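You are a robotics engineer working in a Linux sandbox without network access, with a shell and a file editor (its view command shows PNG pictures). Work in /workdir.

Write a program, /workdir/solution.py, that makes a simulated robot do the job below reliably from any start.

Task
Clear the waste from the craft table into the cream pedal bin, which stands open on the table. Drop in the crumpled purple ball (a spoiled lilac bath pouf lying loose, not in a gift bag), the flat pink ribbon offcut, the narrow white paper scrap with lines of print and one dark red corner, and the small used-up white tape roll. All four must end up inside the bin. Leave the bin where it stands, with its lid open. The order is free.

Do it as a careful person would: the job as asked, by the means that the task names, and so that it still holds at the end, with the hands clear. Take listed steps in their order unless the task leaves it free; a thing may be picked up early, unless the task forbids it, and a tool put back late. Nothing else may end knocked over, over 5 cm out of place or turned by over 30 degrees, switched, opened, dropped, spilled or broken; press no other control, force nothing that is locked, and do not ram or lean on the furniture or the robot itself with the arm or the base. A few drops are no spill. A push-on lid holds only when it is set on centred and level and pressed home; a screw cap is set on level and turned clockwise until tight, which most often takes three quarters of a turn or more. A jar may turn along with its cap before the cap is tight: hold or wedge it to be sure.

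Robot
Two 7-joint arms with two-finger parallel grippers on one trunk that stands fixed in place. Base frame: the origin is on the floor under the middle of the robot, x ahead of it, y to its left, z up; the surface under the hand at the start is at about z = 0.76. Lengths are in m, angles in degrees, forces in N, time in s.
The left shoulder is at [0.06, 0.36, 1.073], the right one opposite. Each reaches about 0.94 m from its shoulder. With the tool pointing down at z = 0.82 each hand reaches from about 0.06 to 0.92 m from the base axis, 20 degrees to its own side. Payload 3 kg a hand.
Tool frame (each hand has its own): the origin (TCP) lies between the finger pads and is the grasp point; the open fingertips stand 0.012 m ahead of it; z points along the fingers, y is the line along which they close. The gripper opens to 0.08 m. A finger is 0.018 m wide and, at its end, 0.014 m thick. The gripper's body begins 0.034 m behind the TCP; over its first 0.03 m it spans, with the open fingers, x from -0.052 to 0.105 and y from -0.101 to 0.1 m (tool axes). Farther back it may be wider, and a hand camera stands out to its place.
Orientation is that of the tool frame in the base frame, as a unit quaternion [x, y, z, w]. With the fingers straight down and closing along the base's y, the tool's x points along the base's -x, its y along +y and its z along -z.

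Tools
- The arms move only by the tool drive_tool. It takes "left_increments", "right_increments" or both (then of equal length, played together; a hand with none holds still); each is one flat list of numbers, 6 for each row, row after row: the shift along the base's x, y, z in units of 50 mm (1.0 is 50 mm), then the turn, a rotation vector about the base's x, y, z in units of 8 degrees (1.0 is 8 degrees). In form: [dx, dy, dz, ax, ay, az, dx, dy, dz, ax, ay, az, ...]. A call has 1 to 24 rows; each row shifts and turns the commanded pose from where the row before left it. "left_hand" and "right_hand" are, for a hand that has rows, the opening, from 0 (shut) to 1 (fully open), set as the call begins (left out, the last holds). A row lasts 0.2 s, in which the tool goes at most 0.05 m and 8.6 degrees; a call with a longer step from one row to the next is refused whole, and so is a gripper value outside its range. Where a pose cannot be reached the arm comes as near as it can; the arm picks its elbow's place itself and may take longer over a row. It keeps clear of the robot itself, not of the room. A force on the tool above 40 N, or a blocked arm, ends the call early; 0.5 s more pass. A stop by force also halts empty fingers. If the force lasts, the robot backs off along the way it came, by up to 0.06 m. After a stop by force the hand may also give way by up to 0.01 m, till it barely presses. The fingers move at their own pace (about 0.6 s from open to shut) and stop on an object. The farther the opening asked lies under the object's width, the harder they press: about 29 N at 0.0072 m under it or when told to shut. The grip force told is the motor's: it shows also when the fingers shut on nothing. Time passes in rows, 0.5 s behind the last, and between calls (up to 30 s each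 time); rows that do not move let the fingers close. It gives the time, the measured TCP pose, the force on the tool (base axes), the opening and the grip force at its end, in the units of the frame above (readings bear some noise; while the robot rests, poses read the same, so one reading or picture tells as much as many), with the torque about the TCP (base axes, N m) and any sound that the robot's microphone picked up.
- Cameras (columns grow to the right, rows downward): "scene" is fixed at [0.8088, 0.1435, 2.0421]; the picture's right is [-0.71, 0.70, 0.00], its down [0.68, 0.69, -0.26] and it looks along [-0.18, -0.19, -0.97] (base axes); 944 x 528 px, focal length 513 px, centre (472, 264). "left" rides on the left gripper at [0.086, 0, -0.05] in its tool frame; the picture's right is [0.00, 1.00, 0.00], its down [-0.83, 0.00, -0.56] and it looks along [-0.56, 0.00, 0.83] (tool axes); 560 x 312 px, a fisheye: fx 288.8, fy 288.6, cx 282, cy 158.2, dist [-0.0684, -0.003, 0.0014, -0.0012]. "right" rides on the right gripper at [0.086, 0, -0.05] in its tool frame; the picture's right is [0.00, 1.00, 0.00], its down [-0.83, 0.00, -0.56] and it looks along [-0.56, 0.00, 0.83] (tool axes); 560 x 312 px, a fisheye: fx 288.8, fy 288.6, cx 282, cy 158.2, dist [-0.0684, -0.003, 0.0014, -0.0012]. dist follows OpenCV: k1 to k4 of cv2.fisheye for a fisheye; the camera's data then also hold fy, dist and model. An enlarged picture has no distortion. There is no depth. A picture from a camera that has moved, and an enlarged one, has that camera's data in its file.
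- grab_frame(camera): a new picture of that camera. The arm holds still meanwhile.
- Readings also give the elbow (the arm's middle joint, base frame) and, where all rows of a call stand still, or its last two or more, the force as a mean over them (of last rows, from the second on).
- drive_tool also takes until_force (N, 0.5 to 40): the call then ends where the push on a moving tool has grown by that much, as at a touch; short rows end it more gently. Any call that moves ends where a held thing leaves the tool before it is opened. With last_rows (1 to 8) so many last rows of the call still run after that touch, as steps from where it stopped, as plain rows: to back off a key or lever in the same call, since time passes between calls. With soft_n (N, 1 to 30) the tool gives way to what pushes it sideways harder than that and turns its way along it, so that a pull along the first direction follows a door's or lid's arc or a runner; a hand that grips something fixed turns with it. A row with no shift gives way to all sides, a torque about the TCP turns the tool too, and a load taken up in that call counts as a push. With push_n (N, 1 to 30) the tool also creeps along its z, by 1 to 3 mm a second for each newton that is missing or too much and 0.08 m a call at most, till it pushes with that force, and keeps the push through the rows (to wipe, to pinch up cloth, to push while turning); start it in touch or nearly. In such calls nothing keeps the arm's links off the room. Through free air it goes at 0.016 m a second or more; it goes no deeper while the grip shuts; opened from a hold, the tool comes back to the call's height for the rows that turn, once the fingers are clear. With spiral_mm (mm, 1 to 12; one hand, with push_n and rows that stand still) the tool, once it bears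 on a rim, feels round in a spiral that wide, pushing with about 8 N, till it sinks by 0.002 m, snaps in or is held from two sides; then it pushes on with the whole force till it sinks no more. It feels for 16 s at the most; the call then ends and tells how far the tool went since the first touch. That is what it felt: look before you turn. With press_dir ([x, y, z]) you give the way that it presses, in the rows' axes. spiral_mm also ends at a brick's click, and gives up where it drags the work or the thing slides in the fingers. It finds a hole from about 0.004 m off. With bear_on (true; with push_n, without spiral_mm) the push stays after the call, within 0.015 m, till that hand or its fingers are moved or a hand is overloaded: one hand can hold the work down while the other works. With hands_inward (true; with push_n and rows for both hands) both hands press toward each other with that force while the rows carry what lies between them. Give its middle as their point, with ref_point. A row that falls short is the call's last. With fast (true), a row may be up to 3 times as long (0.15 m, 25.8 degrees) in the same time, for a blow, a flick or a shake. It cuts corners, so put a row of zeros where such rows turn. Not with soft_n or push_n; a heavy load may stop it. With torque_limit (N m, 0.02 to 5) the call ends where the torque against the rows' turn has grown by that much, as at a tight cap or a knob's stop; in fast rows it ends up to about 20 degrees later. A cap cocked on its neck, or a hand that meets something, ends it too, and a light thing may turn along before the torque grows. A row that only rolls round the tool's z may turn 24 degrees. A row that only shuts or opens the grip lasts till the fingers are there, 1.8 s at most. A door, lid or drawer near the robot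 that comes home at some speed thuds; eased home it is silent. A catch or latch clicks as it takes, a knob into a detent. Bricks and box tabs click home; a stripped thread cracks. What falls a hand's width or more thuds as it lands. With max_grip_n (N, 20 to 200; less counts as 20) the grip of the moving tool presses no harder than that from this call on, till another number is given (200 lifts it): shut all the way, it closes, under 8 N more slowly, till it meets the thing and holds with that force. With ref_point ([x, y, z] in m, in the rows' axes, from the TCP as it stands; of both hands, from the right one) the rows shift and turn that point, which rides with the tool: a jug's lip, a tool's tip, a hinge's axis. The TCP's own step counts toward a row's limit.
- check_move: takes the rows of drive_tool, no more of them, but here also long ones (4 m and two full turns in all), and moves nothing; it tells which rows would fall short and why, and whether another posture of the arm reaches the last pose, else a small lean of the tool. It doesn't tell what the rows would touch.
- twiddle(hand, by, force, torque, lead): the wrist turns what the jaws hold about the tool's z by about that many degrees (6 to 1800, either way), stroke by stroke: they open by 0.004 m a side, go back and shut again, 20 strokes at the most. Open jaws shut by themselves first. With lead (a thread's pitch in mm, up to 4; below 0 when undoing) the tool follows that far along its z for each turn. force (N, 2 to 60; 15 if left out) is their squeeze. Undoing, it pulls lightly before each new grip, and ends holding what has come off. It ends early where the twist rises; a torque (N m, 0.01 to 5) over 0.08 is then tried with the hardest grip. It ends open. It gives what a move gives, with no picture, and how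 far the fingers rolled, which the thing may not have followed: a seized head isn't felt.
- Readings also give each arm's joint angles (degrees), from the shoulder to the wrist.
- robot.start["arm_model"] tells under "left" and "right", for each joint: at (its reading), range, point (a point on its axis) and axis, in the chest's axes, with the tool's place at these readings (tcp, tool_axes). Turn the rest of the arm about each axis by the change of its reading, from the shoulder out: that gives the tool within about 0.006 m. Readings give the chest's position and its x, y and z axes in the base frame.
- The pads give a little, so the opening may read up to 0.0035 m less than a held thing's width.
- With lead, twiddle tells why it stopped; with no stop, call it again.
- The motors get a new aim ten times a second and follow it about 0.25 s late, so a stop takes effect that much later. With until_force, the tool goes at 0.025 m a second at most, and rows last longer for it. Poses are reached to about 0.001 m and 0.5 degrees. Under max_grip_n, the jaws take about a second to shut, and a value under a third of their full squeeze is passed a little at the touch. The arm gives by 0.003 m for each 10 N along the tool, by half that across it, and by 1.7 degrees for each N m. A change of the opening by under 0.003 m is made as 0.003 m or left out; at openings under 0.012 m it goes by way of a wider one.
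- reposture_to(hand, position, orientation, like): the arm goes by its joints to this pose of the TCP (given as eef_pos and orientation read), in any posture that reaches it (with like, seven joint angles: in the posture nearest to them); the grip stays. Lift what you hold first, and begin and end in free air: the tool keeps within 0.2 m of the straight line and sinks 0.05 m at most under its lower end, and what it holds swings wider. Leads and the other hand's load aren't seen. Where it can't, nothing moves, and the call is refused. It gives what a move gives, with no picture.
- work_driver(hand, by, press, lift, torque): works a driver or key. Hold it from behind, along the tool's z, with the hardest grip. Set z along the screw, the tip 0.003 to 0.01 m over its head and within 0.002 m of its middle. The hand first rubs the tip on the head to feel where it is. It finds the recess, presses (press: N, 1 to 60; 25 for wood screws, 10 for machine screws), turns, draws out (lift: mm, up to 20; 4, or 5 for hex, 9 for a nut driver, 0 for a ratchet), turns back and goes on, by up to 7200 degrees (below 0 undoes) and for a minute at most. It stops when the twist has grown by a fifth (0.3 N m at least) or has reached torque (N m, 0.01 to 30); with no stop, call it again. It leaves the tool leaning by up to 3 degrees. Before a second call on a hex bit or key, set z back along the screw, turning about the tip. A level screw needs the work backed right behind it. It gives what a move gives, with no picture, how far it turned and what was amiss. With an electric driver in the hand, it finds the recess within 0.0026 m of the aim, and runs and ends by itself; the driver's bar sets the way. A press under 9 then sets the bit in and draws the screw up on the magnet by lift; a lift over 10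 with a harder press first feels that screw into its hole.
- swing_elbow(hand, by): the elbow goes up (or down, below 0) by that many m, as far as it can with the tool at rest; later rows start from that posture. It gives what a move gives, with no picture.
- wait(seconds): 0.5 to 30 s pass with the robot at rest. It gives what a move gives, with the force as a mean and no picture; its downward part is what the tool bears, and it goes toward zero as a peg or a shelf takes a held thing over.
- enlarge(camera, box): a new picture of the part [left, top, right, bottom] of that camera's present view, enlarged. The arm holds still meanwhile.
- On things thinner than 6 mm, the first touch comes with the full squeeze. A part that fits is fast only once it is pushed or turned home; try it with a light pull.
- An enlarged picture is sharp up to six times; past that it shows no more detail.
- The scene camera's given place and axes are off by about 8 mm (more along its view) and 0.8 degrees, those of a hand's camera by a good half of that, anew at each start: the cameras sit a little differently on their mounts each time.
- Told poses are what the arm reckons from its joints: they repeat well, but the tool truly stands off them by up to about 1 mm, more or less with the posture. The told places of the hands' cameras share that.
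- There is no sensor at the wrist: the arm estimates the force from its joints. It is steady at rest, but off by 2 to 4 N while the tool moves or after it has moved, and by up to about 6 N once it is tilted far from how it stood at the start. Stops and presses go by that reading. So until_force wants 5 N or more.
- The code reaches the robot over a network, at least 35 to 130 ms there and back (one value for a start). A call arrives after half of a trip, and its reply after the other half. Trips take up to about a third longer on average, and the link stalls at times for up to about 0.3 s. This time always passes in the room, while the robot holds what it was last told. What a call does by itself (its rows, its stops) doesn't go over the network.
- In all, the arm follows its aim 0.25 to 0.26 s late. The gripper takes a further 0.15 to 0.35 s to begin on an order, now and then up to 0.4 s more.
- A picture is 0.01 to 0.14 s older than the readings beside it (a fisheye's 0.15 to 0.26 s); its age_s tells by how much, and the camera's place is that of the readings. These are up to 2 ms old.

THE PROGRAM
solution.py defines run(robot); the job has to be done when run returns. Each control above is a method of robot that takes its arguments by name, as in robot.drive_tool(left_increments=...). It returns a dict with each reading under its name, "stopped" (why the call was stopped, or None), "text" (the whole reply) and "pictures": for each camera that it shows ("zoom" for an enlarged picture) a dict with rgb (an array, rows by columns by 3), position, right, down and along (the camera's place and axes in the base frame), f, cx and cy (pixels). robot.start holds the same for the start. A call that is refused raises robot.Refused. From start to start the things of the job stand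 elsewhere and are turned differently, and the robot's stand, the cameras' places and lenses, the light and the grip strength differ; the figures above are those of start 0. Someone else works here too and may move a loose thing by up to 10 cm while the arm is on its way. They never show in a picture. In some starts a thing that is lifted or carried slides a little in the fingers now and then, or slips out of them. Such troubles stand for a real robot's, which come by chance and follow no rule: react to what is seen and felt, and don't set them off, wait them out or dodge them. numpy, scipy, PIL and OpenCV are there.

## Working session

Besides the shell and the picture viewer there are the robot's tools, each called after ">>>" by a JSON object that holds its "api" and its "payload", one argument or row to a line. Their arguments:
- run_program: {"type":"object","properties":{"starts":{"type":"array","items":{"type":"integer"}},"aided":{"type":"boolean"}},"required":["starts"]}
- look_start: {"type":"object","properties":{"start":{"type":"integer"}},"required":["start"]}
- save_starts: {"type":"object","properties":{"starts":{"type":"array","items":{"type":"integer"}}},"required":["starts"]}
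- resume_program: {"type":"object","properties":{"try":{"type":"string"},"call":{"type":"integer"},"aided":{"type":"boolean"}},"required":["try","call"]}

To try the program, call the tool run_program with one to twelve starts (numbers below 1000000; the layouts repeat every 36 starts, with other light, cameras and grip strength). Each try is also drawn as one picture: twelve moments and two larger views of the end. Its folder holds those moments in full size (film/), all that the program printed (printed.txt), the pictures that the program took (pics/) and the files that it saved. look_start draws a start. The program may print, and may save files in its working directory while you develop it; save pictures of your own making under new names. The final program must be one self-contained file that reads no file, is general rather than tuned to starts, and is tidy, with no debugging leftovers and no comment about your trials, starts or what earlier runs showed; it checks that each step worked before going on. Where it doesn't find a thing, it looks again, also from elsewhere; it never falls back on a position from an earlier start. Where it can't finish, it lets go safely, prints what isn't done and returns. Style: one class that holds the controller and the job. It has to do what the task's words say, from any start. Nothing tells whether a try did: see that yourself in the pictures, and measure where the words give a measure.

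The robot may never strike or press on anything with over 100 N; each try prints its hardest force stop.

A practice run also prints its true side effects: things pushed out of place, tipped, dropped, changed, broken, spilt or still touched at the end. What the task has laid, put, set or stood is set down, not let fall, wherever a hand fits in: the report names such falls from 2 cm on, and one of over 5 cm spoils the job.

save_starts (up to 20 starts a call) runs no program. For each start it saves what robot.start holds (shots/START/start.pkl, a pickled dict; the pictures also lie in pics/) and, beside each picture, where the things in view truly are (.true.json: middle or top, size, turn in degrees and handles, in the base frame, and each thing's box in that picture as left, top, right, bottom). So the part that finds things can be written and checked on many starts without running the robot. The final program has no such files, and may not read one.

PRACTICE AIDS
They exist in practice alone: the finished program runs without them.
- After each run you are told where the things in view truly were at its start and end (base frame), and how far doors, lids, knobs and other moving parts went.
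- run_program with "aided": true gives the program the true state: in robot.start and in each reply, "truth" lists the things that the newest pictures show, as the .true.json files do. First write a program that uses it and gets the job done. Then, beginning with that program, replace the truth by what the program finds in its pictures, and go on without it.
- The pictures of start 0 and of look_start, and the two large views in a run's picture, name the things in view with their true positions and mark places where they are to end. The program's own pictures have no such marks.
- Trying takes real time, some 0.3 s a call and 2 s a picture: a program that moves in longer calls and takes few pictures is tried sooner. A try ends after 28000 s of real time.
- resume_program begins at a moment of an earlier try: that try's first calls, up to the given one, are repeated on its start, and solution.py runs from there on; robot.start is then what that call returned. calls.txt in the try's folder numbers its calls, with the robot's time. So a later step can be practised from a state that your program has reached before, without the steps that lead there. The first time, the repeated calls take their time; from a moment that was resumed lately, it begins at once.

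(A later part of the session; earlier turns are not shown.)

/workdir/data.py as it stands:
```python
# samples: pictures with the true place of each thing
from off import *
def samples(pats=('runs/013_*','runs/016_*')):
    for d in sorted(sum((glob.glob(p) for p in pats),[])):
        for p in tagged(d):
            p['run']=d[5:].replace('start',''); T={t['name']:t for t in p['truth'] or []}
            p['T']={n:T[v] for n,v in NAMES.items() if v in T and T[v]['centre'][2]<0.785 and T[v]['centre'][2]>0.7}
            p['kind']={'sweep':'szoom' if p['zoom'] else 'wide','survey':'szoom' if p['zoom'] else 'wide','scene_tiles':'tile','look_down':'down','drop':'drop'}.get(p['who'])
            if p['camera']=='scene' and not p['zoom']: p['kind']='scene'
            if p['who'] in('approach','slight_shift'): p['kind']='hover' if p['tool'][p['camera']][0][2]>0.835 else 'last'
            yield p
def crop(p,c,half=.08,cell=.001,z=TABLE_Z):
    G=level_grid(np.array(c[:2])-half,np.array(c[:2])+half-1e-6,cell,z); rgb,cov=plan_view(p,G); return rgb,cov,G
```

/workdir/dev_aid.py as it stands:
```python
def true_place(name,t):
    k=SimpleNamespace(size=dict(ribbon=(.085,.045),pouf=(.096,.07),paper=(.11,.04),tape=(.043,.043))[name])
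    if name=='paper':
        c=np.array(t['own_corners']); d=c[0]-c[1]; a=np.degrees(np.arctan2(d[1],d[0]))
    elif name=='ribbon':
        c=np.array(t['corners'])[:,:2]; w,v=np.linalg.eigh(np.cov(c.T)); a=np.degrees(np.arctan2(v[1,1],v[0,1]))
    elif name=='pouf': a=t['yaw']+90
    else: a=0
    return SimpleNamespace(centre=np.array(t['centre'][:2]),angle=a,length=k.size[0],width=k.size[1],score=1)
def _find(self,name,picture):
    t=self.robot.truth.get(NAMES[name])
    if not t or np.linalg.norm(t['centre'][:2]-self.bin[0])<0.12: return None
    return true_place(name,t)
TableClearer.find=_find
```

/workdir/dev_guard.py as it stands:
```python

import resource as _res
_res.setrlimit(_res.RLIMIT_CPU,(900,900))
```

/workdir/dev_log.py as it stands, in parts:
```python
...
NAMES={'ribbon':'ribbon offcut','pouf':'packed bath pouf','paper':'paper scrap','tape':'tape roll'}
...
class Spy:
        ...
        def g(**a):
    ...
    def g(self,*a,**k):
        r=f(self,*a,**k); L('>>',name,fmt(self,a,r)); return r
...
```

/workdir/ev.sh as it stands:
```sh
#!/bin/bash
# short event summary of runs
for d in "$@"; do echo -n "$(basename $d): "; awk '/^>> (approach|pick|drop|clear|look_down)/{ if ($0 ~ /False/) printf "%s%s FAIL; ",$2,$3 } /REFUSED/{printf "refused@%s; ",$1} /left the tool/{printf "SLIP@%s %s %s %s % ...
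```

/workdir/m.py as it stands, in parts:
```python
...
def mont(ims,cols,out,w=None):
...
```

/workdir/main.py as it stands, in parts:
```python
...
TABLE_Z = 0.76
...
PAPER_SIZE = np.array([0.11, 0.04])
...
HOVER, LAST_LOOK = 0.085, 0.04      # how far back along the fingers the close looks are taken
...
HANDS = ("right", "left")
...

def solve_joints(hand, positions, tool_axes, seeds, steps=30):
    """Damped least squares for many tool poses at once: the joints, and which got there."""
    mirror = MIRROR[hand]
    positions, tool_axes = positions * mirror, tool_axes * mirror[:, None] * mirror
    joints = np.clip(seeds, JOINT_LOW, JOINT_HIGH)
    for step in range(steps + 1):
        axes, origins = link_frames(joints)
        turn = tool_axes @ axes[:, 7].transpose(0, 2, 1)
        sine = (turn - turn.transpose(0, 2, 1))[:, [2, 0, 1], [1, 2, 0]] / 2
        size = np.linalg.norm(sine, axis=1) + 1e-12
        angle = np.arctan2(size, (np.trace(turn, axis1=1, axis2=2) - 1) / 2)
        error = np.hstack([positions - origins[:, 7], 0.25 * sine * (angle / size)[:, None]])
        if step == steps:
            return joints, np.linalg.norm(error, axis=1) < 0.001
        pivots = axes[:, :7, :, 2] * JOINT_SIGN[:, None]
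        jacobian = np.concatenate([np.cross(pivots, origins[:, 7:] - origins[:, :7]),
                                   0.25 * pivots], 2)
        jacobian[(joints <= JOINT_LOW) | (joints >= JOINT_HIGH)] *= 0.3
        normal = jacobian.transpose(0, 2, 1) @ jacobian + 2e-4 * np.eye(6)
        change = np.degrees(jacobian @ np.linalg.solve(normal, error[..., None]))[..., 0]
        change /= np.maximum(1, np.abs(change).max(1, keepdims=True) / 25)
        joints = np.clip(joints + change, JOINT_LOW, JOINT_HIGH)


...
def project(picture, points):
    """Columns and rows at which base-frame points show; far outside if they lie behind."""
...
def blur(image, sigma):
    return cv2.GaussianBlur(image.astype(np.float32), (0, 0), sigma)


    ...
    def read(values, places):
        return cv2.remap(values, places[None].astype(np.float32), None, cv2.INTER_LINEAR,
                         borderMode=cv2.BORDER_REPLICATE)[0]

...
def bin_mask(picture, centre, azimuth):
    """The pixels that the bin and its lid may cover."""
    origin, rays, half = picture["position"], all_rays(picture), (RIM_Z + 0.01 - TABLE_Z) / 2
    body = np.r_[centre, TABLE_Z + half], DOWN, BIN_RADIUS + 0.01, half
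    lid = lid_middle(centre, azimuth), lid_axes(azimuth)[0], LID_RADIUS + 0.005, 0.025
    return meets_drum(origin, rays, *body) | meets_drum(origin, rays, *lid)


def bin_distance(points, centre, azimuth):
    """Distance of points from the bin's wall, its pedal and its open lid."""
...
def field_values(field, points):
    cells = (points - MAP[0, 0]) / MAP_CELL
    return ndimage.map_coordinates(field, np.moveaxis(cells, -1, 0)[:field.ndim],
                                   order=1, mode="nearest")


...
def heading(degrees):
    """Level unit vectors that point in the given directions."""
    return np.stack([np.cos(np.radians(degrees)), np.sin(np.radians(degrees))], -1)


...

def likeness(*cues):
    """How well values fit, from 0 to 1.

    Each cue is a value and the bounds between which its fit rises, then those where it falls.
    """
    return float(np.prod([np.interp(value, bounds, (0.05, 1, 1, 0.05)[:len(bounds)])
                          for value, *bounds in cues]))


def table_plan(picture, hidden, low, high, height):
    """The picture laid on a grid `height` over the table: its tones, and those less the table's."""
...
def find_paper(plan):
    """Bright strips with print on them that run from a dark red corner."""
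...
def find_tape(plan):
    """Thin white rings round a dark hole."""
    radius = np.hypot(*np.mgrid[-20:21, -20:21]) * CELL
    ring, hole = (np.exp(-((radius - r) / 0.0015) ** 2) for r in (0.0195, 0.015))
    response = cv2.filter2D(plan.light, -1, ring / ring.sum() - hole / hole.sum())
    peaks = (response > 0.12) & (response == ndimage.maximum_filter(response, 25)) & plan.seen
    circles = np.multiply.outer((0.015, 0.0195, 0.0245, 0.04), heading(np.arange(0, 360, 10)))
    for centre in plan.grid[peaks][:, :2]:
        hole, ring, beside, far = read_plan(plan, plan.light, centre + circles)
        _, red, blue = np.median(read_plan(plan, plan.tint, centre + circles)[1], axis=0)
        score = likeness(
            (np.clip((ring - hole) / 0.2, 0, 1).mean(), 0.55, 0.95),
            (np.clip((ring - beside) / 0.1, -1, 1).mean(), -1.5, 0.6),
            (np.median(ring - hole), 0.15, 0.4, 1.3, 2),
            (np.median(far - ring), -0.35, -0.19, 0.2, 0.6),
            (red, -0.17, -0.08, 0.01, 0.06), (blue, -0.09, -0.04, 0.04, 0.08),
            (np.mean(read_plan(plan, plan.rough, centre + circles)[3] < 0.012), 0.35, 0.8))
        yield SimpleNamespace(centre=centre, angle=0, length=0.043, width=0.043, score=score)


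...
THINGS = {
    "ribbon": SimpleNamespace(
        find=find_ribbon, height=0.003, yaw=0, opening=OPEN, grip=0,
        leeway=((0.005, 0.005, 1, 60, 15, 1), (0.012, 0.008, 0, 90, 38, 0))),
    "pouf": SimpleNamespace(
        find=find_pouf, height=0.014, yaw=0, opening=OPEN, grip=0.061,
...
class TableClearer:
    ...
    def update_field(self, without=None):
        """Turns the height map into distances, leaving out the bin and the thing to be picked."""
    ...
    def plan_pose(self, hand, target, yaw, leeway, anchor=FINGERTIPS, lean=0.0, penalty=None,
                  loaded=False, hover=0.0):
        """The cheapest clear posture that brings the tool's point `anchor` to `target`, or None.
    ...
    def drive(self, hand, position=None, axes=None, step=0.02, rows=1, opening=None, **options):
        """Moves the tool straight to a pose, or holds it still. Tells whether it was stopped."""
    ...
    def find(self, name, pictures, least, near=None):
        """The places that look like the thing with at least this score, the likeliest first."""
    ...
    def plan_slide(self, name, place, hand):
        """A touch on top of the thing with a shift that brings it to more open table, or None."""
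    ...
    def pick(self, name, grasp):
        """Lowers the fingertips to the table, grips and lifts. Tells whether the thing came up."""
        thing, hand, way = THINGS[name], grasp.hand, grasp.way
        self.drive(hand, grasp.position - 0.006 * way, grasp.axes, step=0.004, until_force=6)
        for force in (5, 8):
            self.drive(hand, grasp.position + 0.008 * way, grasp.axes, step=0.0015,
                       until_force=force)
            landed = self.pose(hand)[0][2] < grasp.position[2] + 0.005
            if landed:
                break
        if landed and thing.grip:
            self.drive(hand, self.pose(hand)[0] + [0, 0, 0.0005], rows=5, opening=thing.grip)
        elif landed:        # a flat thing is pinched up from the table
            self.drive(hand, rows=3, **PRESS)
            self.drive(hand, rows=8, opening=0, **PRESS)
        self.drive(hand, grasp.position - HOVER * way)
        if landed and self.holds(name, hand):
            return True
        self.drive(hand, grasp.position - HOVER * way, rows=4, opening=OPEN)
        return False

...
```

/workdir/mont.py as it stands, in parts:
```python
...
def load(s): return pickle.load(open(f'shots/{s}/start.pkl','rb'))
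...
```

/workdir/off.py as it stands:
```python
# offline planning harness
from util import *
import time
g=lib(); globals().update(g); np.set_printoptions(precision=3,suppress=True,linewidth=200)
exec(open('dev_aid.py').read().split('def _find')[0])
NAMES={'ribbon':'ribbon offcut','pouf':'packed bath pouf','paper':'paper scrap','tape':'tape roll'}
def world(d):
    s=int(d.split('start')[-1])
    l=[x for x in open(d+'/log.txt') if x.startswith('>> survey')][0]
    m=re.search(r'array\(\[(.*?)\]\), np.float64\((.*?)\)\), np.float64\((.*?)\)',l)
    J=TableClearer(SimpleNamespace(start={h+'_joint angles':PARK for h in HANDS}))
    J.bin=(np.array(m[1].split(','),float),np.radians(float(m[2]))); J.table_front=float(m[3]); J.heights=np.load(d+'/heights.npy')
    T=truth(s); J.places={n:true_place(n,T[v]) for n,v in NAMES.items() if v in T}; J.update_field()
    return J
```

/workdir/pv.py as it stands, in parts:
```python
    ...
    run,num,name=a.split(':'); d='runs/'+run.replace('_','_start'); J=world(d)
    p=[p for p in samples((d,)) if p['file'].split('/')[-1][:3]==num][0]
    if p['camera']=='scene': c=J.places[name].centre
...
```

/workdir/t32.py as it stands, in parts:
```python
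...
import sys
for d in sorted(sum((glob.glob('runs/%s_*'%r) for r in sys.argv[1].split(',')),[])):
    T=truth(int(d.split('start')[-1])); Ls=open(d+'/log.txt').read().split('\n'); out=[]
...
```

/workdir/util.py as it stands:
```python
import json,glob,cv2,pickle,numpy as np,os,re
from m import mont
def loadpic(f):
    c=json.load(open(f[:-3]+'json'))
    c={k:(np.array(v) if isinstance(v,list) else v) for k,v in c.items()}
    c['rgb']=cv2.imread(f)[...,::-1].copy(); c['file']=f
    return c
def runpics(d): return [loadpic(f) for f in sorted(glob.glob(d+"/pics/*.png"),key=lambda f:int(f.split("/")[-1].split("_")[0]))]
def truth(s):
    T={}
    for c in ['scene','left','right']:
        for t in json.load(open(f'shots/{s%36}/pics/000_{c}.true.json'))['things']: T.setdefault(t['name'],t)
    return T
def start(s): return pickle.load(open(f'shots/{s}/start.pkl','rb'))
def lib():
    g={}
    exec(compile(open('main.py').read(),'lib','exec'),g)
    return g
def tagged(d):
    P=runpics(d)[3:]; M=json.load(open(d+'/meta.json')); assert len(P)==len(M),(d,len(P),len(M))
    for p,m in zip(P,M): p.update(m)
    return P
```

```bash
cd /workdir && ./ev.sh runs/021_*; n=$(grep -n "look_down ('tape" runs/021_start68/log.txt | head -1 | cut -d: -f1); sed -n "$((n-1)),$((n+42))p" runs/021_start68/log.txt | sed 's/q \[[^]]*\] dq \(\[[^]]*\]\)\?//' | cut -c1-230; grep -h "passed its limit" runs/021_*/log.txt | cut -c1-250
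```

```text
021_start60: cpu 39
021_start61: SLIP@163 [0.7 0.244 0.859] q; pick('tape', FAIL; clear('tape', FAIL; cpu 43
021_start62: cpu 36
021_start63: room0.011@143; room0.010@144; room0.009@145; room0.008@146; look_down('tape', FAIL; approach('tape', FAIL; clear('tape', FAIL; cpu 54
021_start64: SLIP@108 [ 0.652 -0.218 0.862]; drop('pouf', FAIL; clear('pouf', FAIL; room0.011@124; room0.011@125; room0.011@127; SLIP@176 [0.568 0.401 0.857] q; pick('tape', FAIL; clear('tape', FAIL; cpu 53
021_start65: cpu 47
021_start66: noroute; cpu 43
021_start67: room0.003@81; room0.010@84; cpu 54
021_start68: noroute; approach('tape', FAIL; clear('tape', FAIL; clear('tape', FAIL; look_down('tape', FAIL; look_down('tape', FAIL; look_down('tape', FAIL; clear('tape', FAIL; look_down('tape', FAIL; look_down('tape', FAIL; look_down('tape', FAIL; clear('tape', FAIL; look_down('tape', FAIL; look_down('tape', FAIL; look_down('tape', FAIL; clear('tape', FAIL; cpu 81
021_start69: SLIP@82 [0.692 0.03 0.774] q; cpu 47
021_start70: room0.011@171; cpu 38
021_start71: SLIP@99 [ 0.617 -0.245 0.998]; drop('pouf', FAIL; clear('pouf', FAIL; SLIP@192 [ 0.569 -0.159 0.81; pick('pouf', FAIL; clear('pouf', FAIL; SLIP@214 [ 0.574 -0.18 0.854]; pick('pouf', FAIL; clear('pouf', FAIL; cpu 59
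>> find ('tape', 1, [(array([0.555, 0.22 ]), 0, 1.0)])
>> look_down ('tape', array([0.535, 0.205]), True)
>> plan_pose None
>> plan_pose ('left', 'cost 2.0 tilt 8', array([0.555, 0.221, 0.774]), array([-43.,  26.,  53., 134., -25.,  32., -69.]))
>> plan_pose ('left', 'cost 1.2 tilt 8', array([0.41 , 0.02 , 1.131]), array([ 42.,  -9.,   1., 119.,   5.,  76., -12.]))
>> plan_route ('left', 5, np.float64(8.8))
>> plan_route ('left', 2, np.float64(1.3))
161 repos l t244.6 [0.566 0.315 1.19 ]  F [ 0.1  0.4 -1. ] gap 0.0799 room 0.161   
162 repos l t246.2 [0.604 0.351 1.167]  F [-0.4  0.3 -0.8] gap 0.0799 room 0.130   
163 repos l t248.3 [0.646 0.373 1.159]  F [-0.4  1.2 -0.7] gap 0.0799 room 0.074   
164 repos l t249.7 [0.688 0.377 1.159]  F [-0.3  1.3 -2.8] gap 0.0799 room 0.084   
165 repos l t250.9 [0.647 0.319 0.976]  F [ 1.2  1.2 -0.7] gap 0.0799 room 0.074   
166 repos l t252.3 [0.556 0.232 0.858]  F [ 0.2 -1.1 -0.7] gap 0.0799 room 0.033   
167 grab_frame {'camera': 'left'} slight_shift
>> find ('tape', 1, [(array([0.556, 0.223]), 0, 0.85), (array([0.407, 0.353]), 0, 0.06), (array([0.651, 0.083]), 0, 0.03), (array([0.732, 0.306]), 0, 0.02)])
>> slight_shift ('tape', array([0.001, 0.004]))
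168 drive l t253.2 [0.558 0.236 0.858]  F [-0.1 -0.1 -0.9] gap 0.0799 room 0.037 {'left_hand': 1.0}  
169 drive l t254.6 [0.557 0.23  0.813]  F [ 0.3  1.2 -0.3] gap 0.0799 room 0.039   
170 grab_frame {'camera': 'left'} slight_shift
>> find ('tape', 1, [(array([0.52 , 0.172]), 0, 0.06), (array([0.486, 0.191]), 0, 0.05), (array([0.63 , 0.142]), 0, 0.03)])
>> slight_shift ('tape', None)
171 drive l t255.9 [0.558 0.236 0.858]  F [0.6 0.2 0. ] gap 0.0799 room 0.037 {'left_hand': 1.0}  
>> approach ('tape', False)
>> clear ('tape', False)
>> plan_pose ('right', 'cost 3.5 tilt 33', array([0.525, 0.171, 1.313]), array([  63.,   10.,  -15.,   83.,   -3.,   55., -168.]))
>> plan_pose ('left', 'cost 0.9 tilt 32', array([0.56 , 0.247, 1.217]), array([-19.,  -9.,  18., 110.,  35.,  86.,  78.]))
>> plan_route ('left', 2, np.float64(1.3))
172 repos l t258.2 [0.649 0.305 0.959]  F [ 0.1  0.4 -0.8] gap 0.0799 room 0.077   
173 repos l t259.6 [0.639 0.321 0.988]  F [ 1.2 -0.3 -2.1] gap 0.0799 room 0.070   
174 repos l t261.0 [0.626 0.321 1.029]  F [ 0.   0.3 -0.7] gap 0.0799 room 0.059   
175 repos l t262.4 [0.609 0.306 1.081]  F [-0.7  0.7 -0.7] gap 0.0799 room 0.087   
176 repos l t263.9 [0.588 0.28  1.144]  F [ 0.7  1.6 -0.1] gap 0.0799 room 0.150   
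177 repos l t265.3 [0.559 0.248 1.217]  F [-0.6 -0.6 -0.8] gap 0.0799 room 0.154   
178 enlarge {'camera': 'left', 'box': [142, 16, 422, 296]} look_down
>> find ('tape', 1, [(array([0.505, 0.15 ]), 0, 0.46)])
>> look_down ('tape', array([0.555, 0.22 ]), True)
>> plan_pose None
>> plan_pose None
>> plan_pose None
>> plan_slide None
>> plan_pose None
>> plan_slide None
>> clear ('tape', False)
>> plan_pose ('right', 'cost 7.7 tilt 29', array([0.501, 0.129, 1.284]), array([  22.,    6.,   33.,   88.,  -25.,   66., -127.]))
71 drive r t88.4 [ 0.64  -0.318  0.773] q [ -9  36  13 118 -16  28  53] dq  F [2.5 2.  1.3] gap 0.0098 room 0.046 {'push_n': 5, 'right_hand': 0.0} stopped in row 1 (right hand): the force on the tool passed its limit at 40 N (the readings are from af
```

View /workdir/runs/021_start65/film.png

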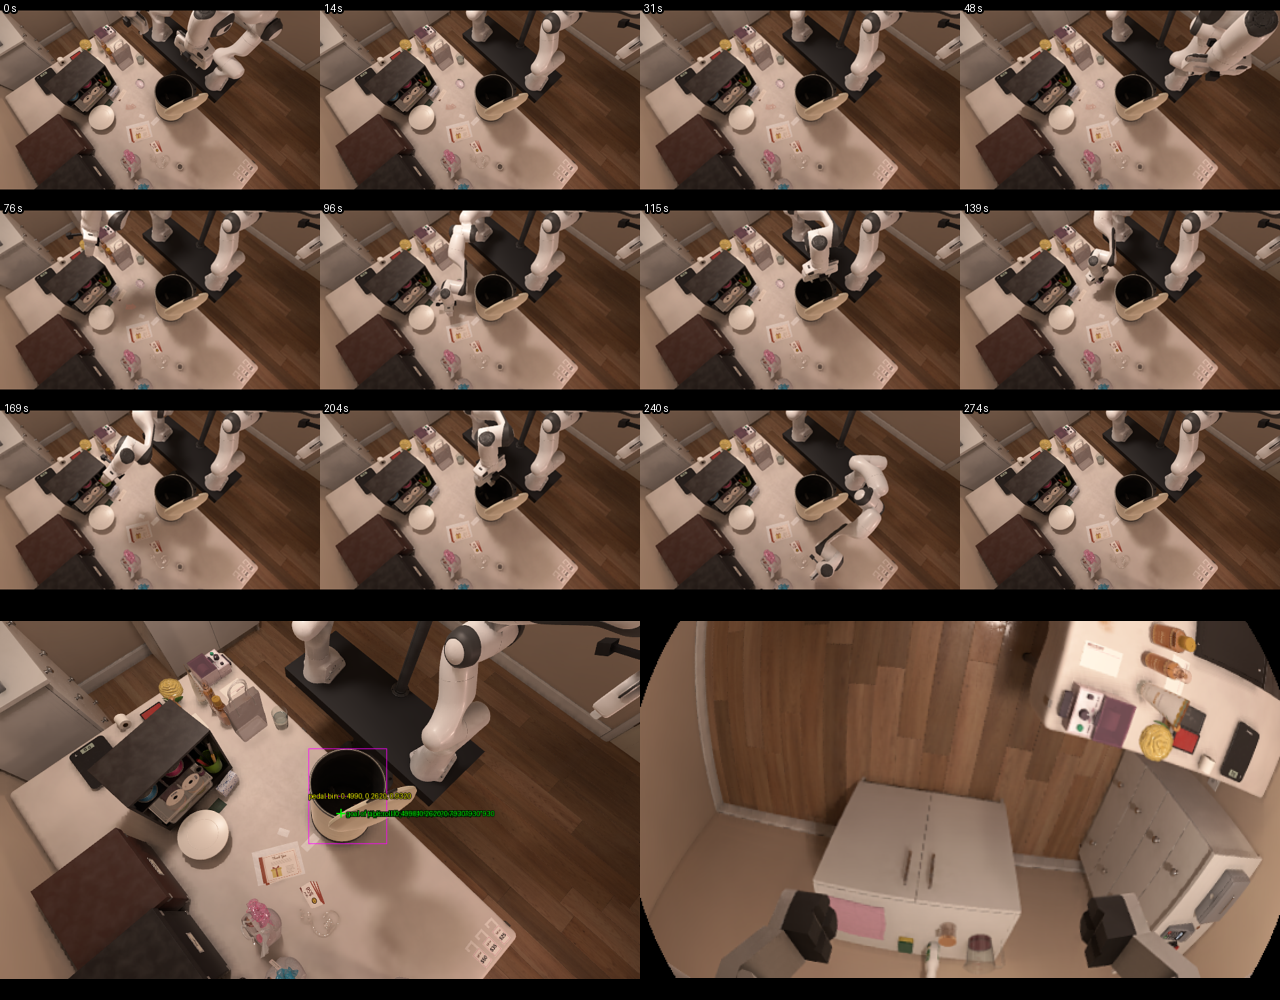

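```bash
cd /workdir && cat > t33.py <<'E'
from off import *
import dev_guard
d='runs/021_start68'; P=tagged(d); J=world(d); c=np.array([.504,.152,.769]); ims=[]
print(J.bin[0],np.degrees(J.bin[1]))
k0=[k for k,p in enumerate(P) if p['name']=='tape' and p['who']=='slight_shift'][0]
az=J.bin[1]; o=np.array([np.cos(az),np.sin(az),0]); a=np.array([-o[1],o[0],0])
box=np.array([np.r_[J.bin[0],TABLE_Z]+o*u+a*v+[0,0,z] for u in(-.125,-.175) for v in(-.045,.045) for z in(0,.055)])
for k,p in list(enumerate(P))[k0:k0+34]:
    u,v=project(p,c[None]); h,w=p['rgb'].shape[:2]
    if not(20<u[0]<w-20 and 20<v[0]<h-20) or (p['who']=='sweep' and not p['zoom']): continue
    s=.1*p['f']/np.linalg.norm(p['position']-c); M=np.float32([[200/s,0,200-200/s*u[0]],[0,200/s,200-200/s*v[0]]])
    im=cv2.warpAffine(p['rgb'][...,::-1],M,(400,400),flags=cv2.INTER_CUBIC); im=np.clip(im*1.5,0,255).astype(np.uint8)
    for x,y in (np.c_[(*project(p,box),np.ones(8))]@M.T): cv2.circle(im,(int(x),int(y)),3,(0,255,0),-1)
    cv2.putText(im,'%d %s'%(k,p['who']),(4,14),0,.5,(0,255,0),1); ims.append(im)
mont(ims[:12],4,'v/a.png')
E
python t33.py
```

```text
[0.402 0.016] 252.0
```

View /workdir/v/a.png

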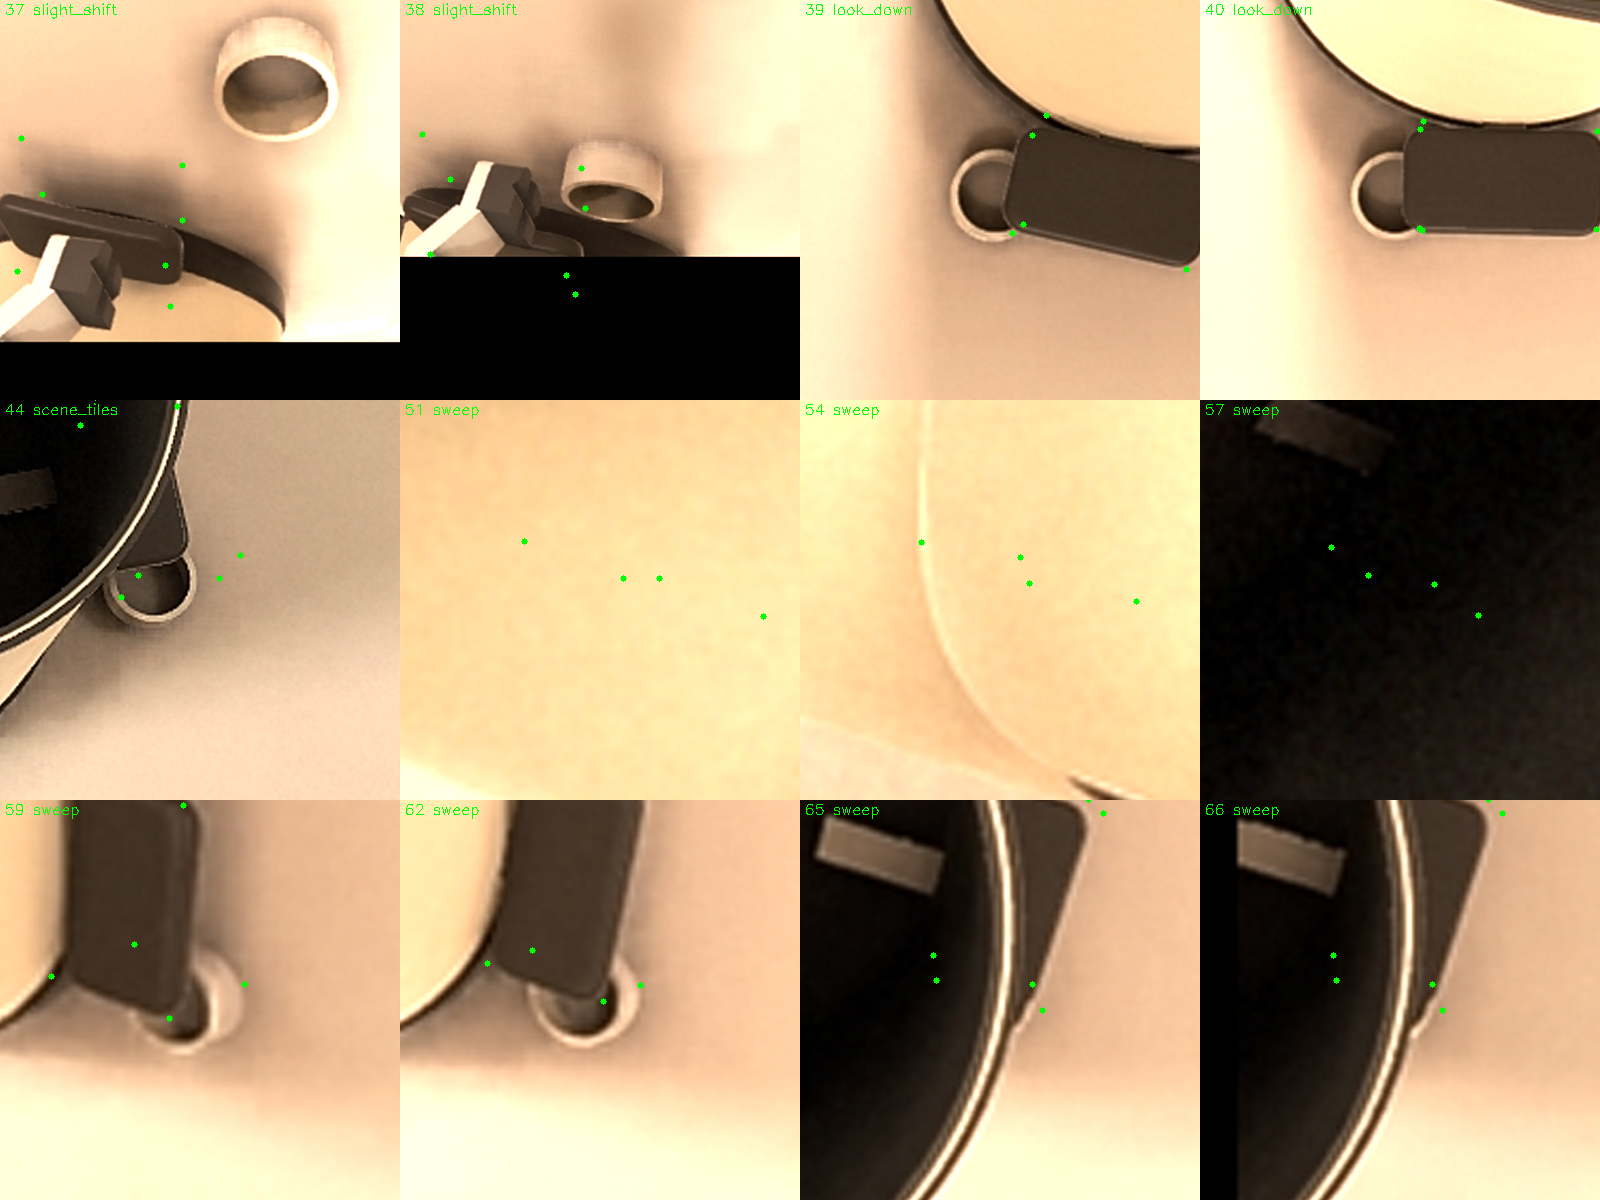

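```bash
cd /workdir && cat > t34.py <<'E'
# coverage of grasp / slide at random spots near where things lie and near the bin
from off import *
import sys,resource; resource.setrlimit(resource.RLIMIT_CPU,(560,560))
part=int(sys.argv[1]); out=[]
D=sorted(glob.glob('runs/019_*')+glob.glob('runs/021_*'))[part::2]
for d in D:
    rng=np.random.default_rng(int(d.split('start')[-1])); J=world(d); H=J.heights.copy()
    for name,r in (('pouf',.036),('tape',.022)):
        if name not in J.places: continue
        c0=J.places[name].centre; u=(c0-J.bin[0])/np.linalg.norm(c0-J.bin[0])
        for kind in ('moved','moved','fell','fell','fell'):
            for _ in range(50):
                c=c0+rng.uniform(.05,.1)*heading(rng.uniform(0,360)) if kind=='moved' else J.bin[0]+.24*u+rng.normal(0,.09,2)
                ring=np.c_[c+r*heading(np.arange(0,360,30)),np.full(12,TABLE_Z+.02)]
                if np.linalg.norm(c-J.bin[0])>.125+r and bin_distance(ring,*J.bin).min()>0 and c[0]>J.table_front+.03 and field_values(H,ring).max()<.11: break
            pl=SimpleNamespace(centre=c,angle=rng.uniform(0,180) if kind=='fell' else 90,length=.1 if name=='pouf' else .043,width=2*r)
            J.heights=H.copy(); J.update_field(pl); hs=HANDS if c[1]<.1 else HANDS[::-1]
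            res='grasp' if any(J.plan_pose(h,np.r_[c,TABLE_Z+.002],pl.angle,THINGS[name].leeway,hover=HOVER) for h in hs) else 'slide' if any(J.plan_slide(name,pl,h) for h in hs) else 'none'
            out.append((d,name,kind,pl,res))
pickle.dump(out,open('v/cov%d.pkl'%part,'wb'))
E
export OMP_NUM_THREADS=1 OPENBLAS_NUM_THREADS=1; (python t34.py 0 & python t34.py 1; wait); python - <<'E'
from off import *
import collections
o=pickle.load(open('v/cov0.pkl','rb'))+pickle.load(open('v/cov1.pkl','rb'))
print(sorted(collections.Counter((n,k,r) for _,n,k,_,r in o).items()))
for d,n,k,pl,r in o:
    if r=='none': J=world(d); print(d[5:],n,k,pl.centre,'bin %.3f'%np.linalg.norm(pl.centre-J.bin[0]),'dist %.3f clutter %.3f'%(bin_distance(np.r_[pl.centre,.79][None],*J.bin)[0],field_values(J.field,np.r_[pl.centre,.79][None])[0]))
E
```

```text
[(('pouf', 'fell', 'grasp'), 56), (('pouf', 'fell', 'none'), 1), (('pouf', 'fell', 'slide'), 15), (('pouf', 'moved', 'grasp'), 47), (('pouf', 'moved', 'slide'), 1), (('tape', 'fell', 'grasp'), 69), (('tape', 'fell', 'none'), 2), (('tape', 'fell', 'slide'), 1), (('tape', 'moved', 'grasp'), 48)]
019_start50 tape fell [0.772 0.08 ] bin 0.213 dist 0.041 clutter 0.065
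019_start54 pouf fell [ 0.235 -0.378] bin 0.187 dist 0.047 clutter 0.257
019_start58 tape fell [0.732 0.26 ] bin 0.375 dist 0.250 clutter 0.008
```

```bash
cd /workdir && f() { sed 's/q \[[^]]*\] dq \(\[[^]]*\]\)\?//' | cut -c1-200; }; grep -E "^(69|7[0-4]) " runs/021_start68/log.txt | f; echo; grep -E "^(8[0-5]) " runs/021_start69/log.txt | f; echo; grep -E "^(7[7-9]|8[0-9]) |^>> (pick|drop|appr).*ribbon" runs/021_start67/log.txt | f; echo; grep -n "tape" runs/021_start63/log.txt | cut -c1-200
```

```text
69 drive r t85.6 [ 0.641 -0.317  0.772]  F [1.7 2.  1.4] gap 0.0799 room 0.046 {'until_force': 5} stopped in row 9 (right hand): the force on the tool changed by as much as was asked; the commanded po
70 drive r t86.8 [ 0.641 -0.317  0.772]  F [-0.3  1.9  5.9] gap 0.0799 room 0.046 {'push_n': 5}  
71 drive r t88.4 [ 0.64  -0.318  0.773]  F [2.5 2.  1.3] gap 0.0098 room 0.046 {'push_n': 5, 'right_hand': 0.0} stopped in row 1 (right hand): the force on the tool passed its limit at 40 N (the readi
72 drive r t90.0 [ 0.642 -0.318  0.859]  F [ 1.4  0.3 -0.8] gap 0.002 room 0.041   
73 repos r t91.2 [ 0.671 -0.339  0.97 ]  F [ 0.6  1.3 -1.6] gap 0.002 room 0.030   
74 repos r t92.5 [ 0.67  -0.352  1.091]  F [ 0.9  2.4 -0.3] gap 0.002 room 0.053   

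80 drive r t110.9 [0.691 0.031 0.774]  F [ 2.1  1.7 -1.1] gap 0.08 room 0.024 {'until_force': 5} stopped in row 8 (right hand): the force on the tool changed by as much as was asked; the commanded pos
81 drive r t112.1 [0.692 0.031 0.774]  F [-1.8 -0.4  6.6] gap 0.08 room 0.024 {'push_n': 5}  
82 drive r t114.5 [0.692 0.03  0.774]  F [1.4 1.3 0.6] gap 0.0016 room 0.024 {'push_n': 5, 'right_hand': 0.0} stopped in row 1 (right hand): the held thing left the tool; the commanded pose is now the
83 drive r t116.2 [0.7   0.017 0.857]  F [0.1 0.2 0.1] gap 0.0016 room 0.040   
84 repos r t118.5 [0.682 0.003 1.196]  F [ 0.9 -0.1  1. ] gap 0.0016 room 0.131   
85 repos r t119.9 [0.484 0.176 1.229]  F [ 1.4 -1.2 -0.4] gap 0.0016 room 0.055   

>> approach ('ribbon', True)
77 drive l t106.9 [0.789 0.13  0.779]  F [-1.7  0.2 -0.2] gap 0.08 room 0.029 {'until_force': 6}  
78 drive l t108.5 [0.79  0.13  0.776]  F [-1.6  1.1  0.5] gap 0.08 room 0.023 {'until_force': 5} stopped in row 5 (left hand): the force on the tool changed by as much as was asked; the commanded pose
79 drive l t109.7 [0.79  0.13  0.776]  F [-1.9  1.6  5.4] gap 0.08 room 0.023 {'push_n': 5}  
80 drive l t116.7 [0.79  0.13  0.776]  F [-0.9  0.   5.1] gap 0.0022 room 0.022 {'push_n': 5, 'left_hand': 0.0}  
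81 drive l t118.5 [0.766 0.112 0.85 ]  F [-3.3 -0.5  0. ] gap 0.0022 room 0.003   
>> pick ('ribbon', True)
82 repos l t119.7 [0.74  0.088 0.858]  F [-0.9  0.9 -0.3] gap 0.0022 room 0.018   
83 repos l t120.9 [0.707 0.049 0.87 ]  F [-0.8  0.2 -1.5] gap 0.0022 room 0.038   
84 repos l t122.1 [0.722 0.058 0.946]  F [-1.   0.9  0.2] gap 0.0022 room 0.010   
85 repos l t123.4 [ 0.668 -0.067  1.058]  F [-0.7 -0.1 -1.4] gap 0.0022 room 0.023   
86 repos l t124.6 [ 0.586 -0.13   1.2  ]  F [-2.3 -0.5 -0.6] gap 0.0022 room 0.058   
87 repos l t126.2 [ 0.586 -0.096  1.215]  F [ 0.3 -0.5  0.5] gap 0.0022 room 0.029   
88 repos l t127.9 [ 0.572 -0.06   1.296]  F [-0.2  0.3  0.6] gap 0.0022 room 0.048   
89 repos l t129.4 [ 0.54  -0.006  1.419]  F [-1.   1.1  0.6] gap 0.0022 room 0.062   
>> drop ('ribbon', True)

60:>> find ('tape', 8, [(array([0.64 , 0.679]), 0, 1.0), (array([0.641, 0.679]), 0, 1.0)])
61:>> survey ((array([0.512, 0.327]), np.float64(9.0)), np.float64(0.34750000000000025), {'ribbon': [array([0.755, 0.17 ])], 'pouf': [array([0.569, 0.066])], 'paper': [array([0.749, 0.034])], 'tape': 
238:>> find ('tape', 1, [])
239:>> look_down ('tape', array([0.64 , 0.679]), False)
255:>> find ('tape', 8, [(array([0.64 , 0.679]), 0, 1.0), (array([0.641, 0.679]), 0, 1.0), (array([0.852, 0.028]), 0, 0.17)])
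266:>> find ('tape', 1, [(array([0.631, 0.698]), 0, 0.66)])
267:>> look_down ('tape', array([0.64 , 0.679]), True)
276:>> find ('tape', 1, [(array([0.506, 0.625]), 0, 0.2), (array([0.706, 0.579]), 0, 0.1), (array([0.456, 0.552]), 0, 0.1), (array([0.717, 0.493]), 0, 0.08)])
277:>> slight_shift ('tape', None)
278:>> approach ('tape', False)
279:>> clear ('tape', False)
286:>> find ('tape', 1, [(array([0.63 , 0.697]), 0, 0.64)])
287:>> look_down ('tape', array([0.631, 0.698]), True)
296:>> find ('tape', 1, [(array([0.511, 0.614]), 0, 0.1), (array([0.716, 0.582]), 0, 0.08), (array([0.461, 0.84 ]), 0, 0.08), (array([0.467, 0.537]), 0, 0.07)])
297:>> slight_shift ('tape', array([0., 0.]))
301:>> find ('tape', 1, [(array([0.634, 0.692]), 0, 0.73)])
302:>> slight_shift ('tape', array([ 0.004, -0.005]))
303:>> approach ('tape', True)
308:>> pick ('tape', True)
321:>> drop ('tape', True)
322:>> clear ('tape', True)
339:>> find ('tape', 8, [])
```

```bash
cd /workdir && python - <<'E'
from data import *
for p in samples(('runs/021_start63',)):
    if p['name']=='tape': print(p['file'],p['kind'])
E
sed -i "s|\[-1\]\[:3\]==num|[-1].split('_')[0]==num|" pv.py
```

```text
runs/021_start63/pics/198_zoom.png down
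runs/021_start63/pics/221_zoom.png down
runs/021_start63/pics/224_left.png hover
runs/021_start63/pics/228_zoom.png down
runs/021_start63/pics/231_left.png hover
runs/021_start63/pics/234_left.png last
```

```bash
cd /workdir && python pv.py 021_63:198:tape 021_63:221:tape 021_63:224:tape 021_63:234:tape
```

```text
021_63:198:tape [-0.008  0.01 ] 0 0.25 [(4, -0.1511, 0.25)]
021_63:221:tape [-0.01   0.009] 0 0.61 [(4, -0.1174, 0.61)]
021_63:224:tape [ 0.001 -0.004] 0 0.01 [(4, -0.1635, 0.12), (5, 0.0989, 0.05)]
021_63:234:tape [ 0.002 -0.004] 0 0.89 [(1, 0.3558, 0.89)]
```

View /workdir/v/a.png

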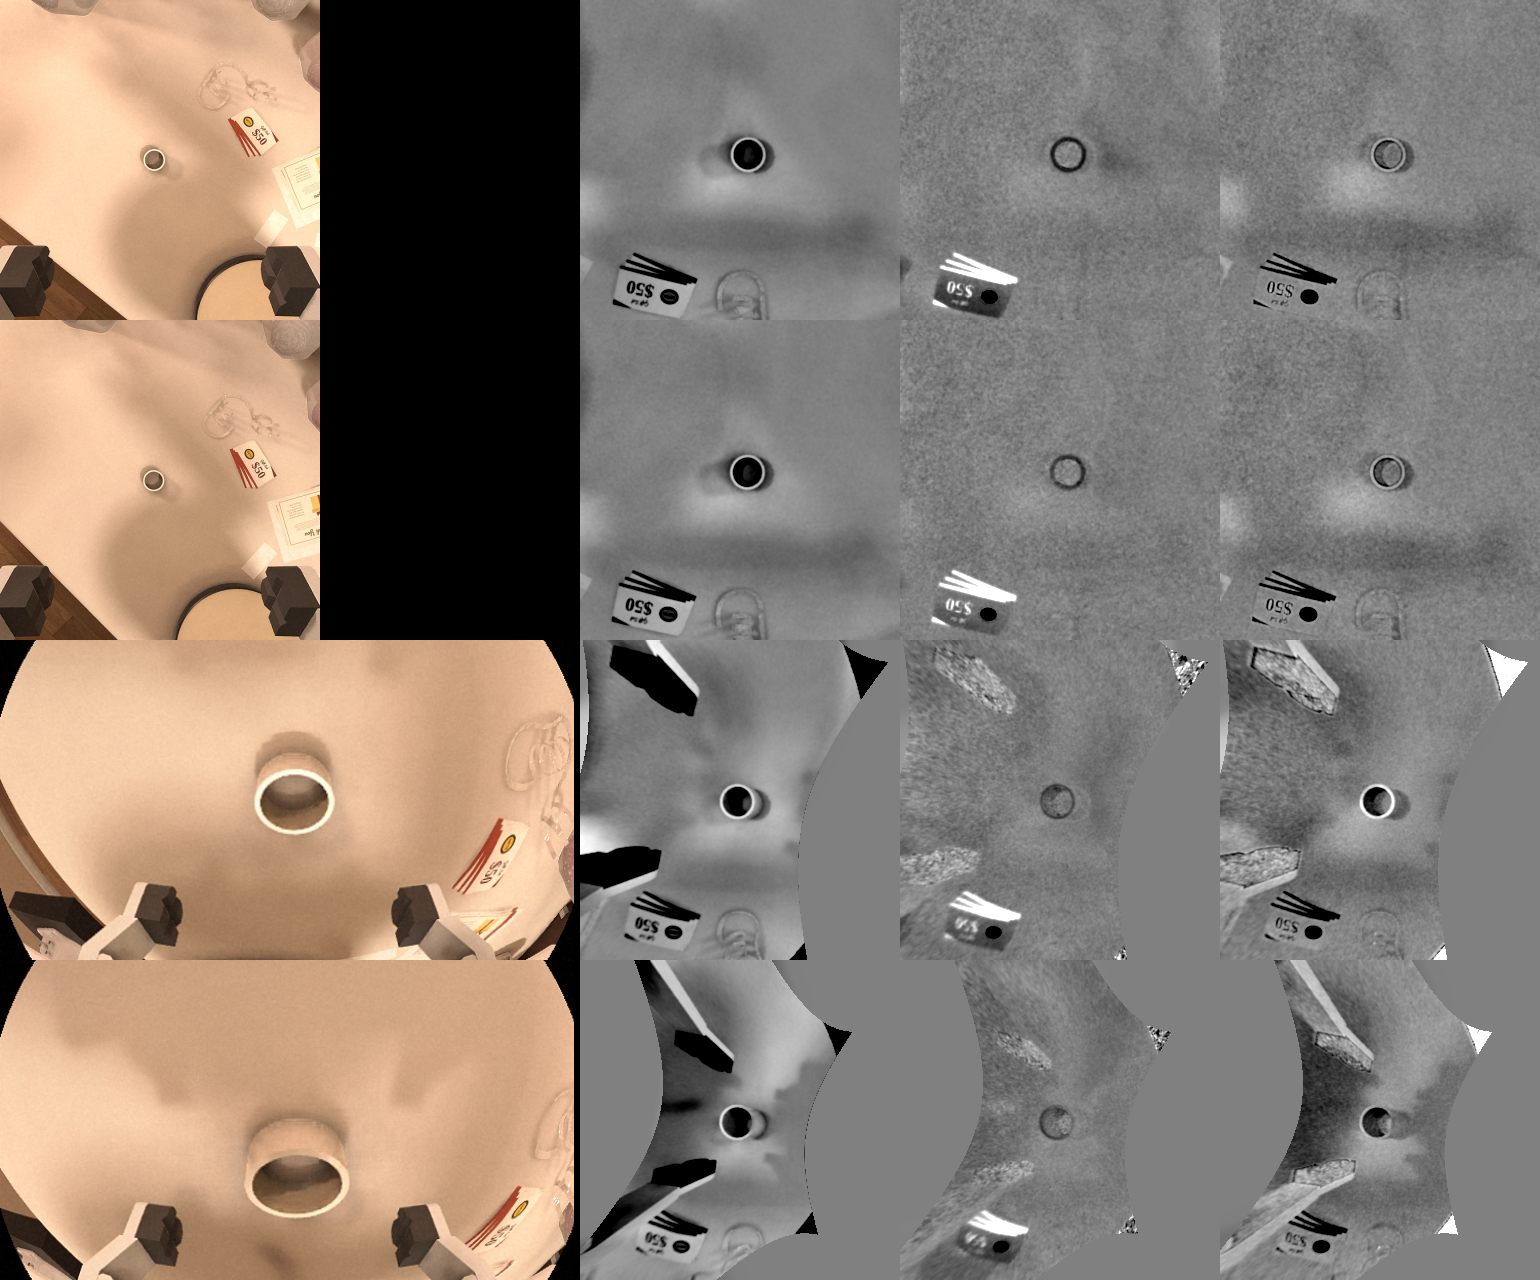

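```bash
cd /workdir && python - <<'E'
s=open('main.py').read()
a='(red, -0.17, -0.08, 0.01, 0.06), (blue, -0.09, -0.04, 0.04, 0.08),'
assert a in s
s=s.replace(a,'(red, -0.32, -0.2, 0.01, 0.06), (blue, -0.09, -0.04, 0.11, 0.2),')
a='''        self.drive(hand, grasp.position - HOVER * way)
        if landed and'''
assert a in s
s=s.replace(a,'''        self.drive(hand, grasp.position - HOVER * way, opening=thing.grip if landed else None)
        if landed and''')
open('main.py','w').write(s)
E
cat > t35.py <<'E'
# stress test of the look-down detectors
from data import *
import sys,collections,resource; resource.setrlimit(resource.RLIMIT_CPU,(560,560))
if not os.path.exists('v/downs.pkl'):
    S=[]
    for d in sorted(sum((glob.glob('runs/%s_*'%r) for r in('013','016','017','019','021')),[])):
        if not os.path.exists(d+'/meta.json'): continue
        J=world(d); M=json.load(open(d+'/meta.json')); F=sorted(glob.glob(d+'/pics/*.png'),key=lambda f:int(f.split('/')[-1].split('_')[0]))[3:]
        for n in NAMES:
            ks=[k for k,m in enumerate(M) if m['who']=='look_down' and m['name']==n]
            if ks and n in J.places: p=loadpic(F[ks[0]]); S.append((d[5:].replace('start',''),n,p,J.places[n].centre,J.bin))
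    pickle.dump(S,open('v/downs.pkl','wb'))
S=pickle.load(open('v/downs.pkl','rb')); rng=np.random.default_rng(0)
V={'same':lambda i:i,'bright':lambda i:i*1.12,'dark':lambda i:i*.65,'warm':lambda i:i*[1.07,1,.92],'cool':lambda i:i*[.92,1,1.08],'blur':lambda i:blur(i,1.3),'grain':lambda i:i+blur(rng.normal(0,7,i.shape),.7)}
L0=g['likeness']
def spy(*cues):
    v=L0(*cues); spy.last=[(k,round(float(c[0]),3)) for k,c in enumerate(cues) if L0(c)<.8]; return v
g['likeness']=spy
for v in sys.argv[1].split(','):
    R=collections.defaultdict(list)
    for d,n,p,c,b in S:
        if len(sys.argv)>2 and n not in sys.argv[2]: continue
        q=dict(p,rgb=np.clip(V[v](p['rgb'].astype(np.float32)),0,255).astype(np.uint8))
        if 'mask' not in p: p['mask']=bin_mask(p,*b)
        plan=table_plan(q,p['mask'],c-.25,c+.25,THINGS[n].height); C=[(f.score,np.linalg.norm(f.centre-c),spy.last) for f in THINGS[n].find(plan)]
        t=max([x for x in C if x[1]<.02],default=(0,0,'-'),key=lambda x:x[0]); R[n].append((round(t[0],2),d,t[2],max([x[0] for x in C if x[1]>.05],default=0)))
    for n,r in R.items():
        r.sort(key=lambda x:x[0]); print(v,n,len(r),'false %.2f'%max(x[3] for x in r),[x[:3] for x in r[:5] if x[0]<.7])
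E
export OMP_NUM_THREADS=1 OPENBLAS_NUM_THREADS=1; python t35.py same; (python t35.py bright,dark,warm > v/o1.txt & python t35.py cool,blur,grain > v/o2.txt; wait); cat v/o1.txt v/o2.txt
```

```text
same ribbon 52 false 0.03 []
same pouf 52 false 0.08 []
same paper 52 false 0.51 []
same tape 51 false 0.29 []
bright ribbon 52 false 0.45 []
bright pouf 52 false 0.20 [(0, '019_52', '-'), (0.57, '016_27', [(10, 4.0)])]
bright paper 52 false 0.31 [(0.35, '019_52', [(4, 0.829), (5, 0.013)]), (0.53, '016_27', [(5, 0.018)])]
bright tape 51 false 0.29 []
dark ribbon 52 false 0.03 []
dark pouf 52 false 0.08 []
dark paper 52 false 0.16 []
dark tape 51 false 0.29 []
warm ribbon 52 false 0.10 []
warm pouf 52 false 0.08 [(0.59, '019_52', [(10, 9.0)])]
warm paper 52 false 0.27 []
warm tape 51 false 0.30 []
cool ribbon 52 false 0.04 []
cool pouf 52 false 0.11 []
cool paper 52 false 0.51 []
cool tape 51 false 0.29 []
blur ribbon 52 false 0.03 []
blur pouf 52 false 0.12 [(0.6, '019_52', [(10, 9.0)])]
blur paper 52 false 0.29 [(0.56, '019_52', [(5, 0.02)])]
blur tape 51 false 0.21 []
grain ribbon 52 false 0.04 [(0.05, '017_46', [(1, 0.546)]), (0.11, '019_56', [(1, 0.595), (3, 0.073)]), (0.26, '017_41', [(1, 0.605)]), (0.5, '013_29', [(1, 0.729)]), (0.51, '016_25', [(1, 0.687)])]
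grain pouf 52 false 0.13 []
grain paper 52 false 0.32 [(0.68, '021_66', [(2, 0.816)])]
grain tape 51 false 0.30 []
```

```bash
cd /workdir && cat > t36.py <<'E'
from data import *
import dev_guard
S=pickle.load(open('v/downs.pkl','rb')); ims=[]
L0=g['likeness']
def spy(*cues):
    v=L0(*cues); spy.last=[round(float(c[0]),3) for c in cues]; return v
g['likeness']=spy; TR=[]; FA=[]
for d,n,p,c,b in S:
    if n not in('paper','ribbon','tape'): continue
    pc=[x[3] for x in S if x[0]==d and x[1]=='paper']
    if not pc: continue
    plan=table_plan(p,bin_mask(p,*b),c-.25,c+.25,.0005)
    for f in find_paper(plan):
        if np.linalg.norm(f.centre-pc[0])<.02:
            if n=='paper': TR.append(spy.last)
        elif f.score>.2 and np.linalg.norm(f.centre-pc[0])>.06:
            print(d,n,f.centre,round(f.score,2),spy.last); im=crop(p,f.centre,.1,.0008)[0][...,::-1].copy()
            ax=heading(f.angle+np.array([0,90])); pts=(np.array([[1,1],[1,-1],[-1,-1],[-1,1]])*PAPER_SIZE/2)@ax/.0008+125
            cv2.polylines(im,[pts[:,::-1].astype(np.int32)],True,(0,255,0)); ims.append(im)
print(np.percentile(TR,(0,5,50,95,100),axis=0)); mont(ims[:12],6,'v/a.png')
E
python t36.py
```

```text
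016_27 paper [ 0.836 -0.094] 0.34 [0.017, 0.012, 0.853, 0.417, 0.513, 0.042]
017_42 paper [ 0.805 -0.622] 0.27 [0.013, 0.009, 0.82, 0.188, 0.556, 0.074]
019_52 paper [ 0.94  -0.436] 0.51 [0.015, 0.009, 0.89, 0.177, 0.665, 0.13]
[[0.015 0.01  0.883 0.198 0.943 0.023]
 [0.016 0.012 0.884 0.206 1.149 0.046]
 [0.018 0.013 0.9   0.221 1.236 0.065]
 [0.02  0.014 0.914 0.249 1.259 0.082]
 [0.021 0.015 0.918 0.348 1.26  0.099]]
```

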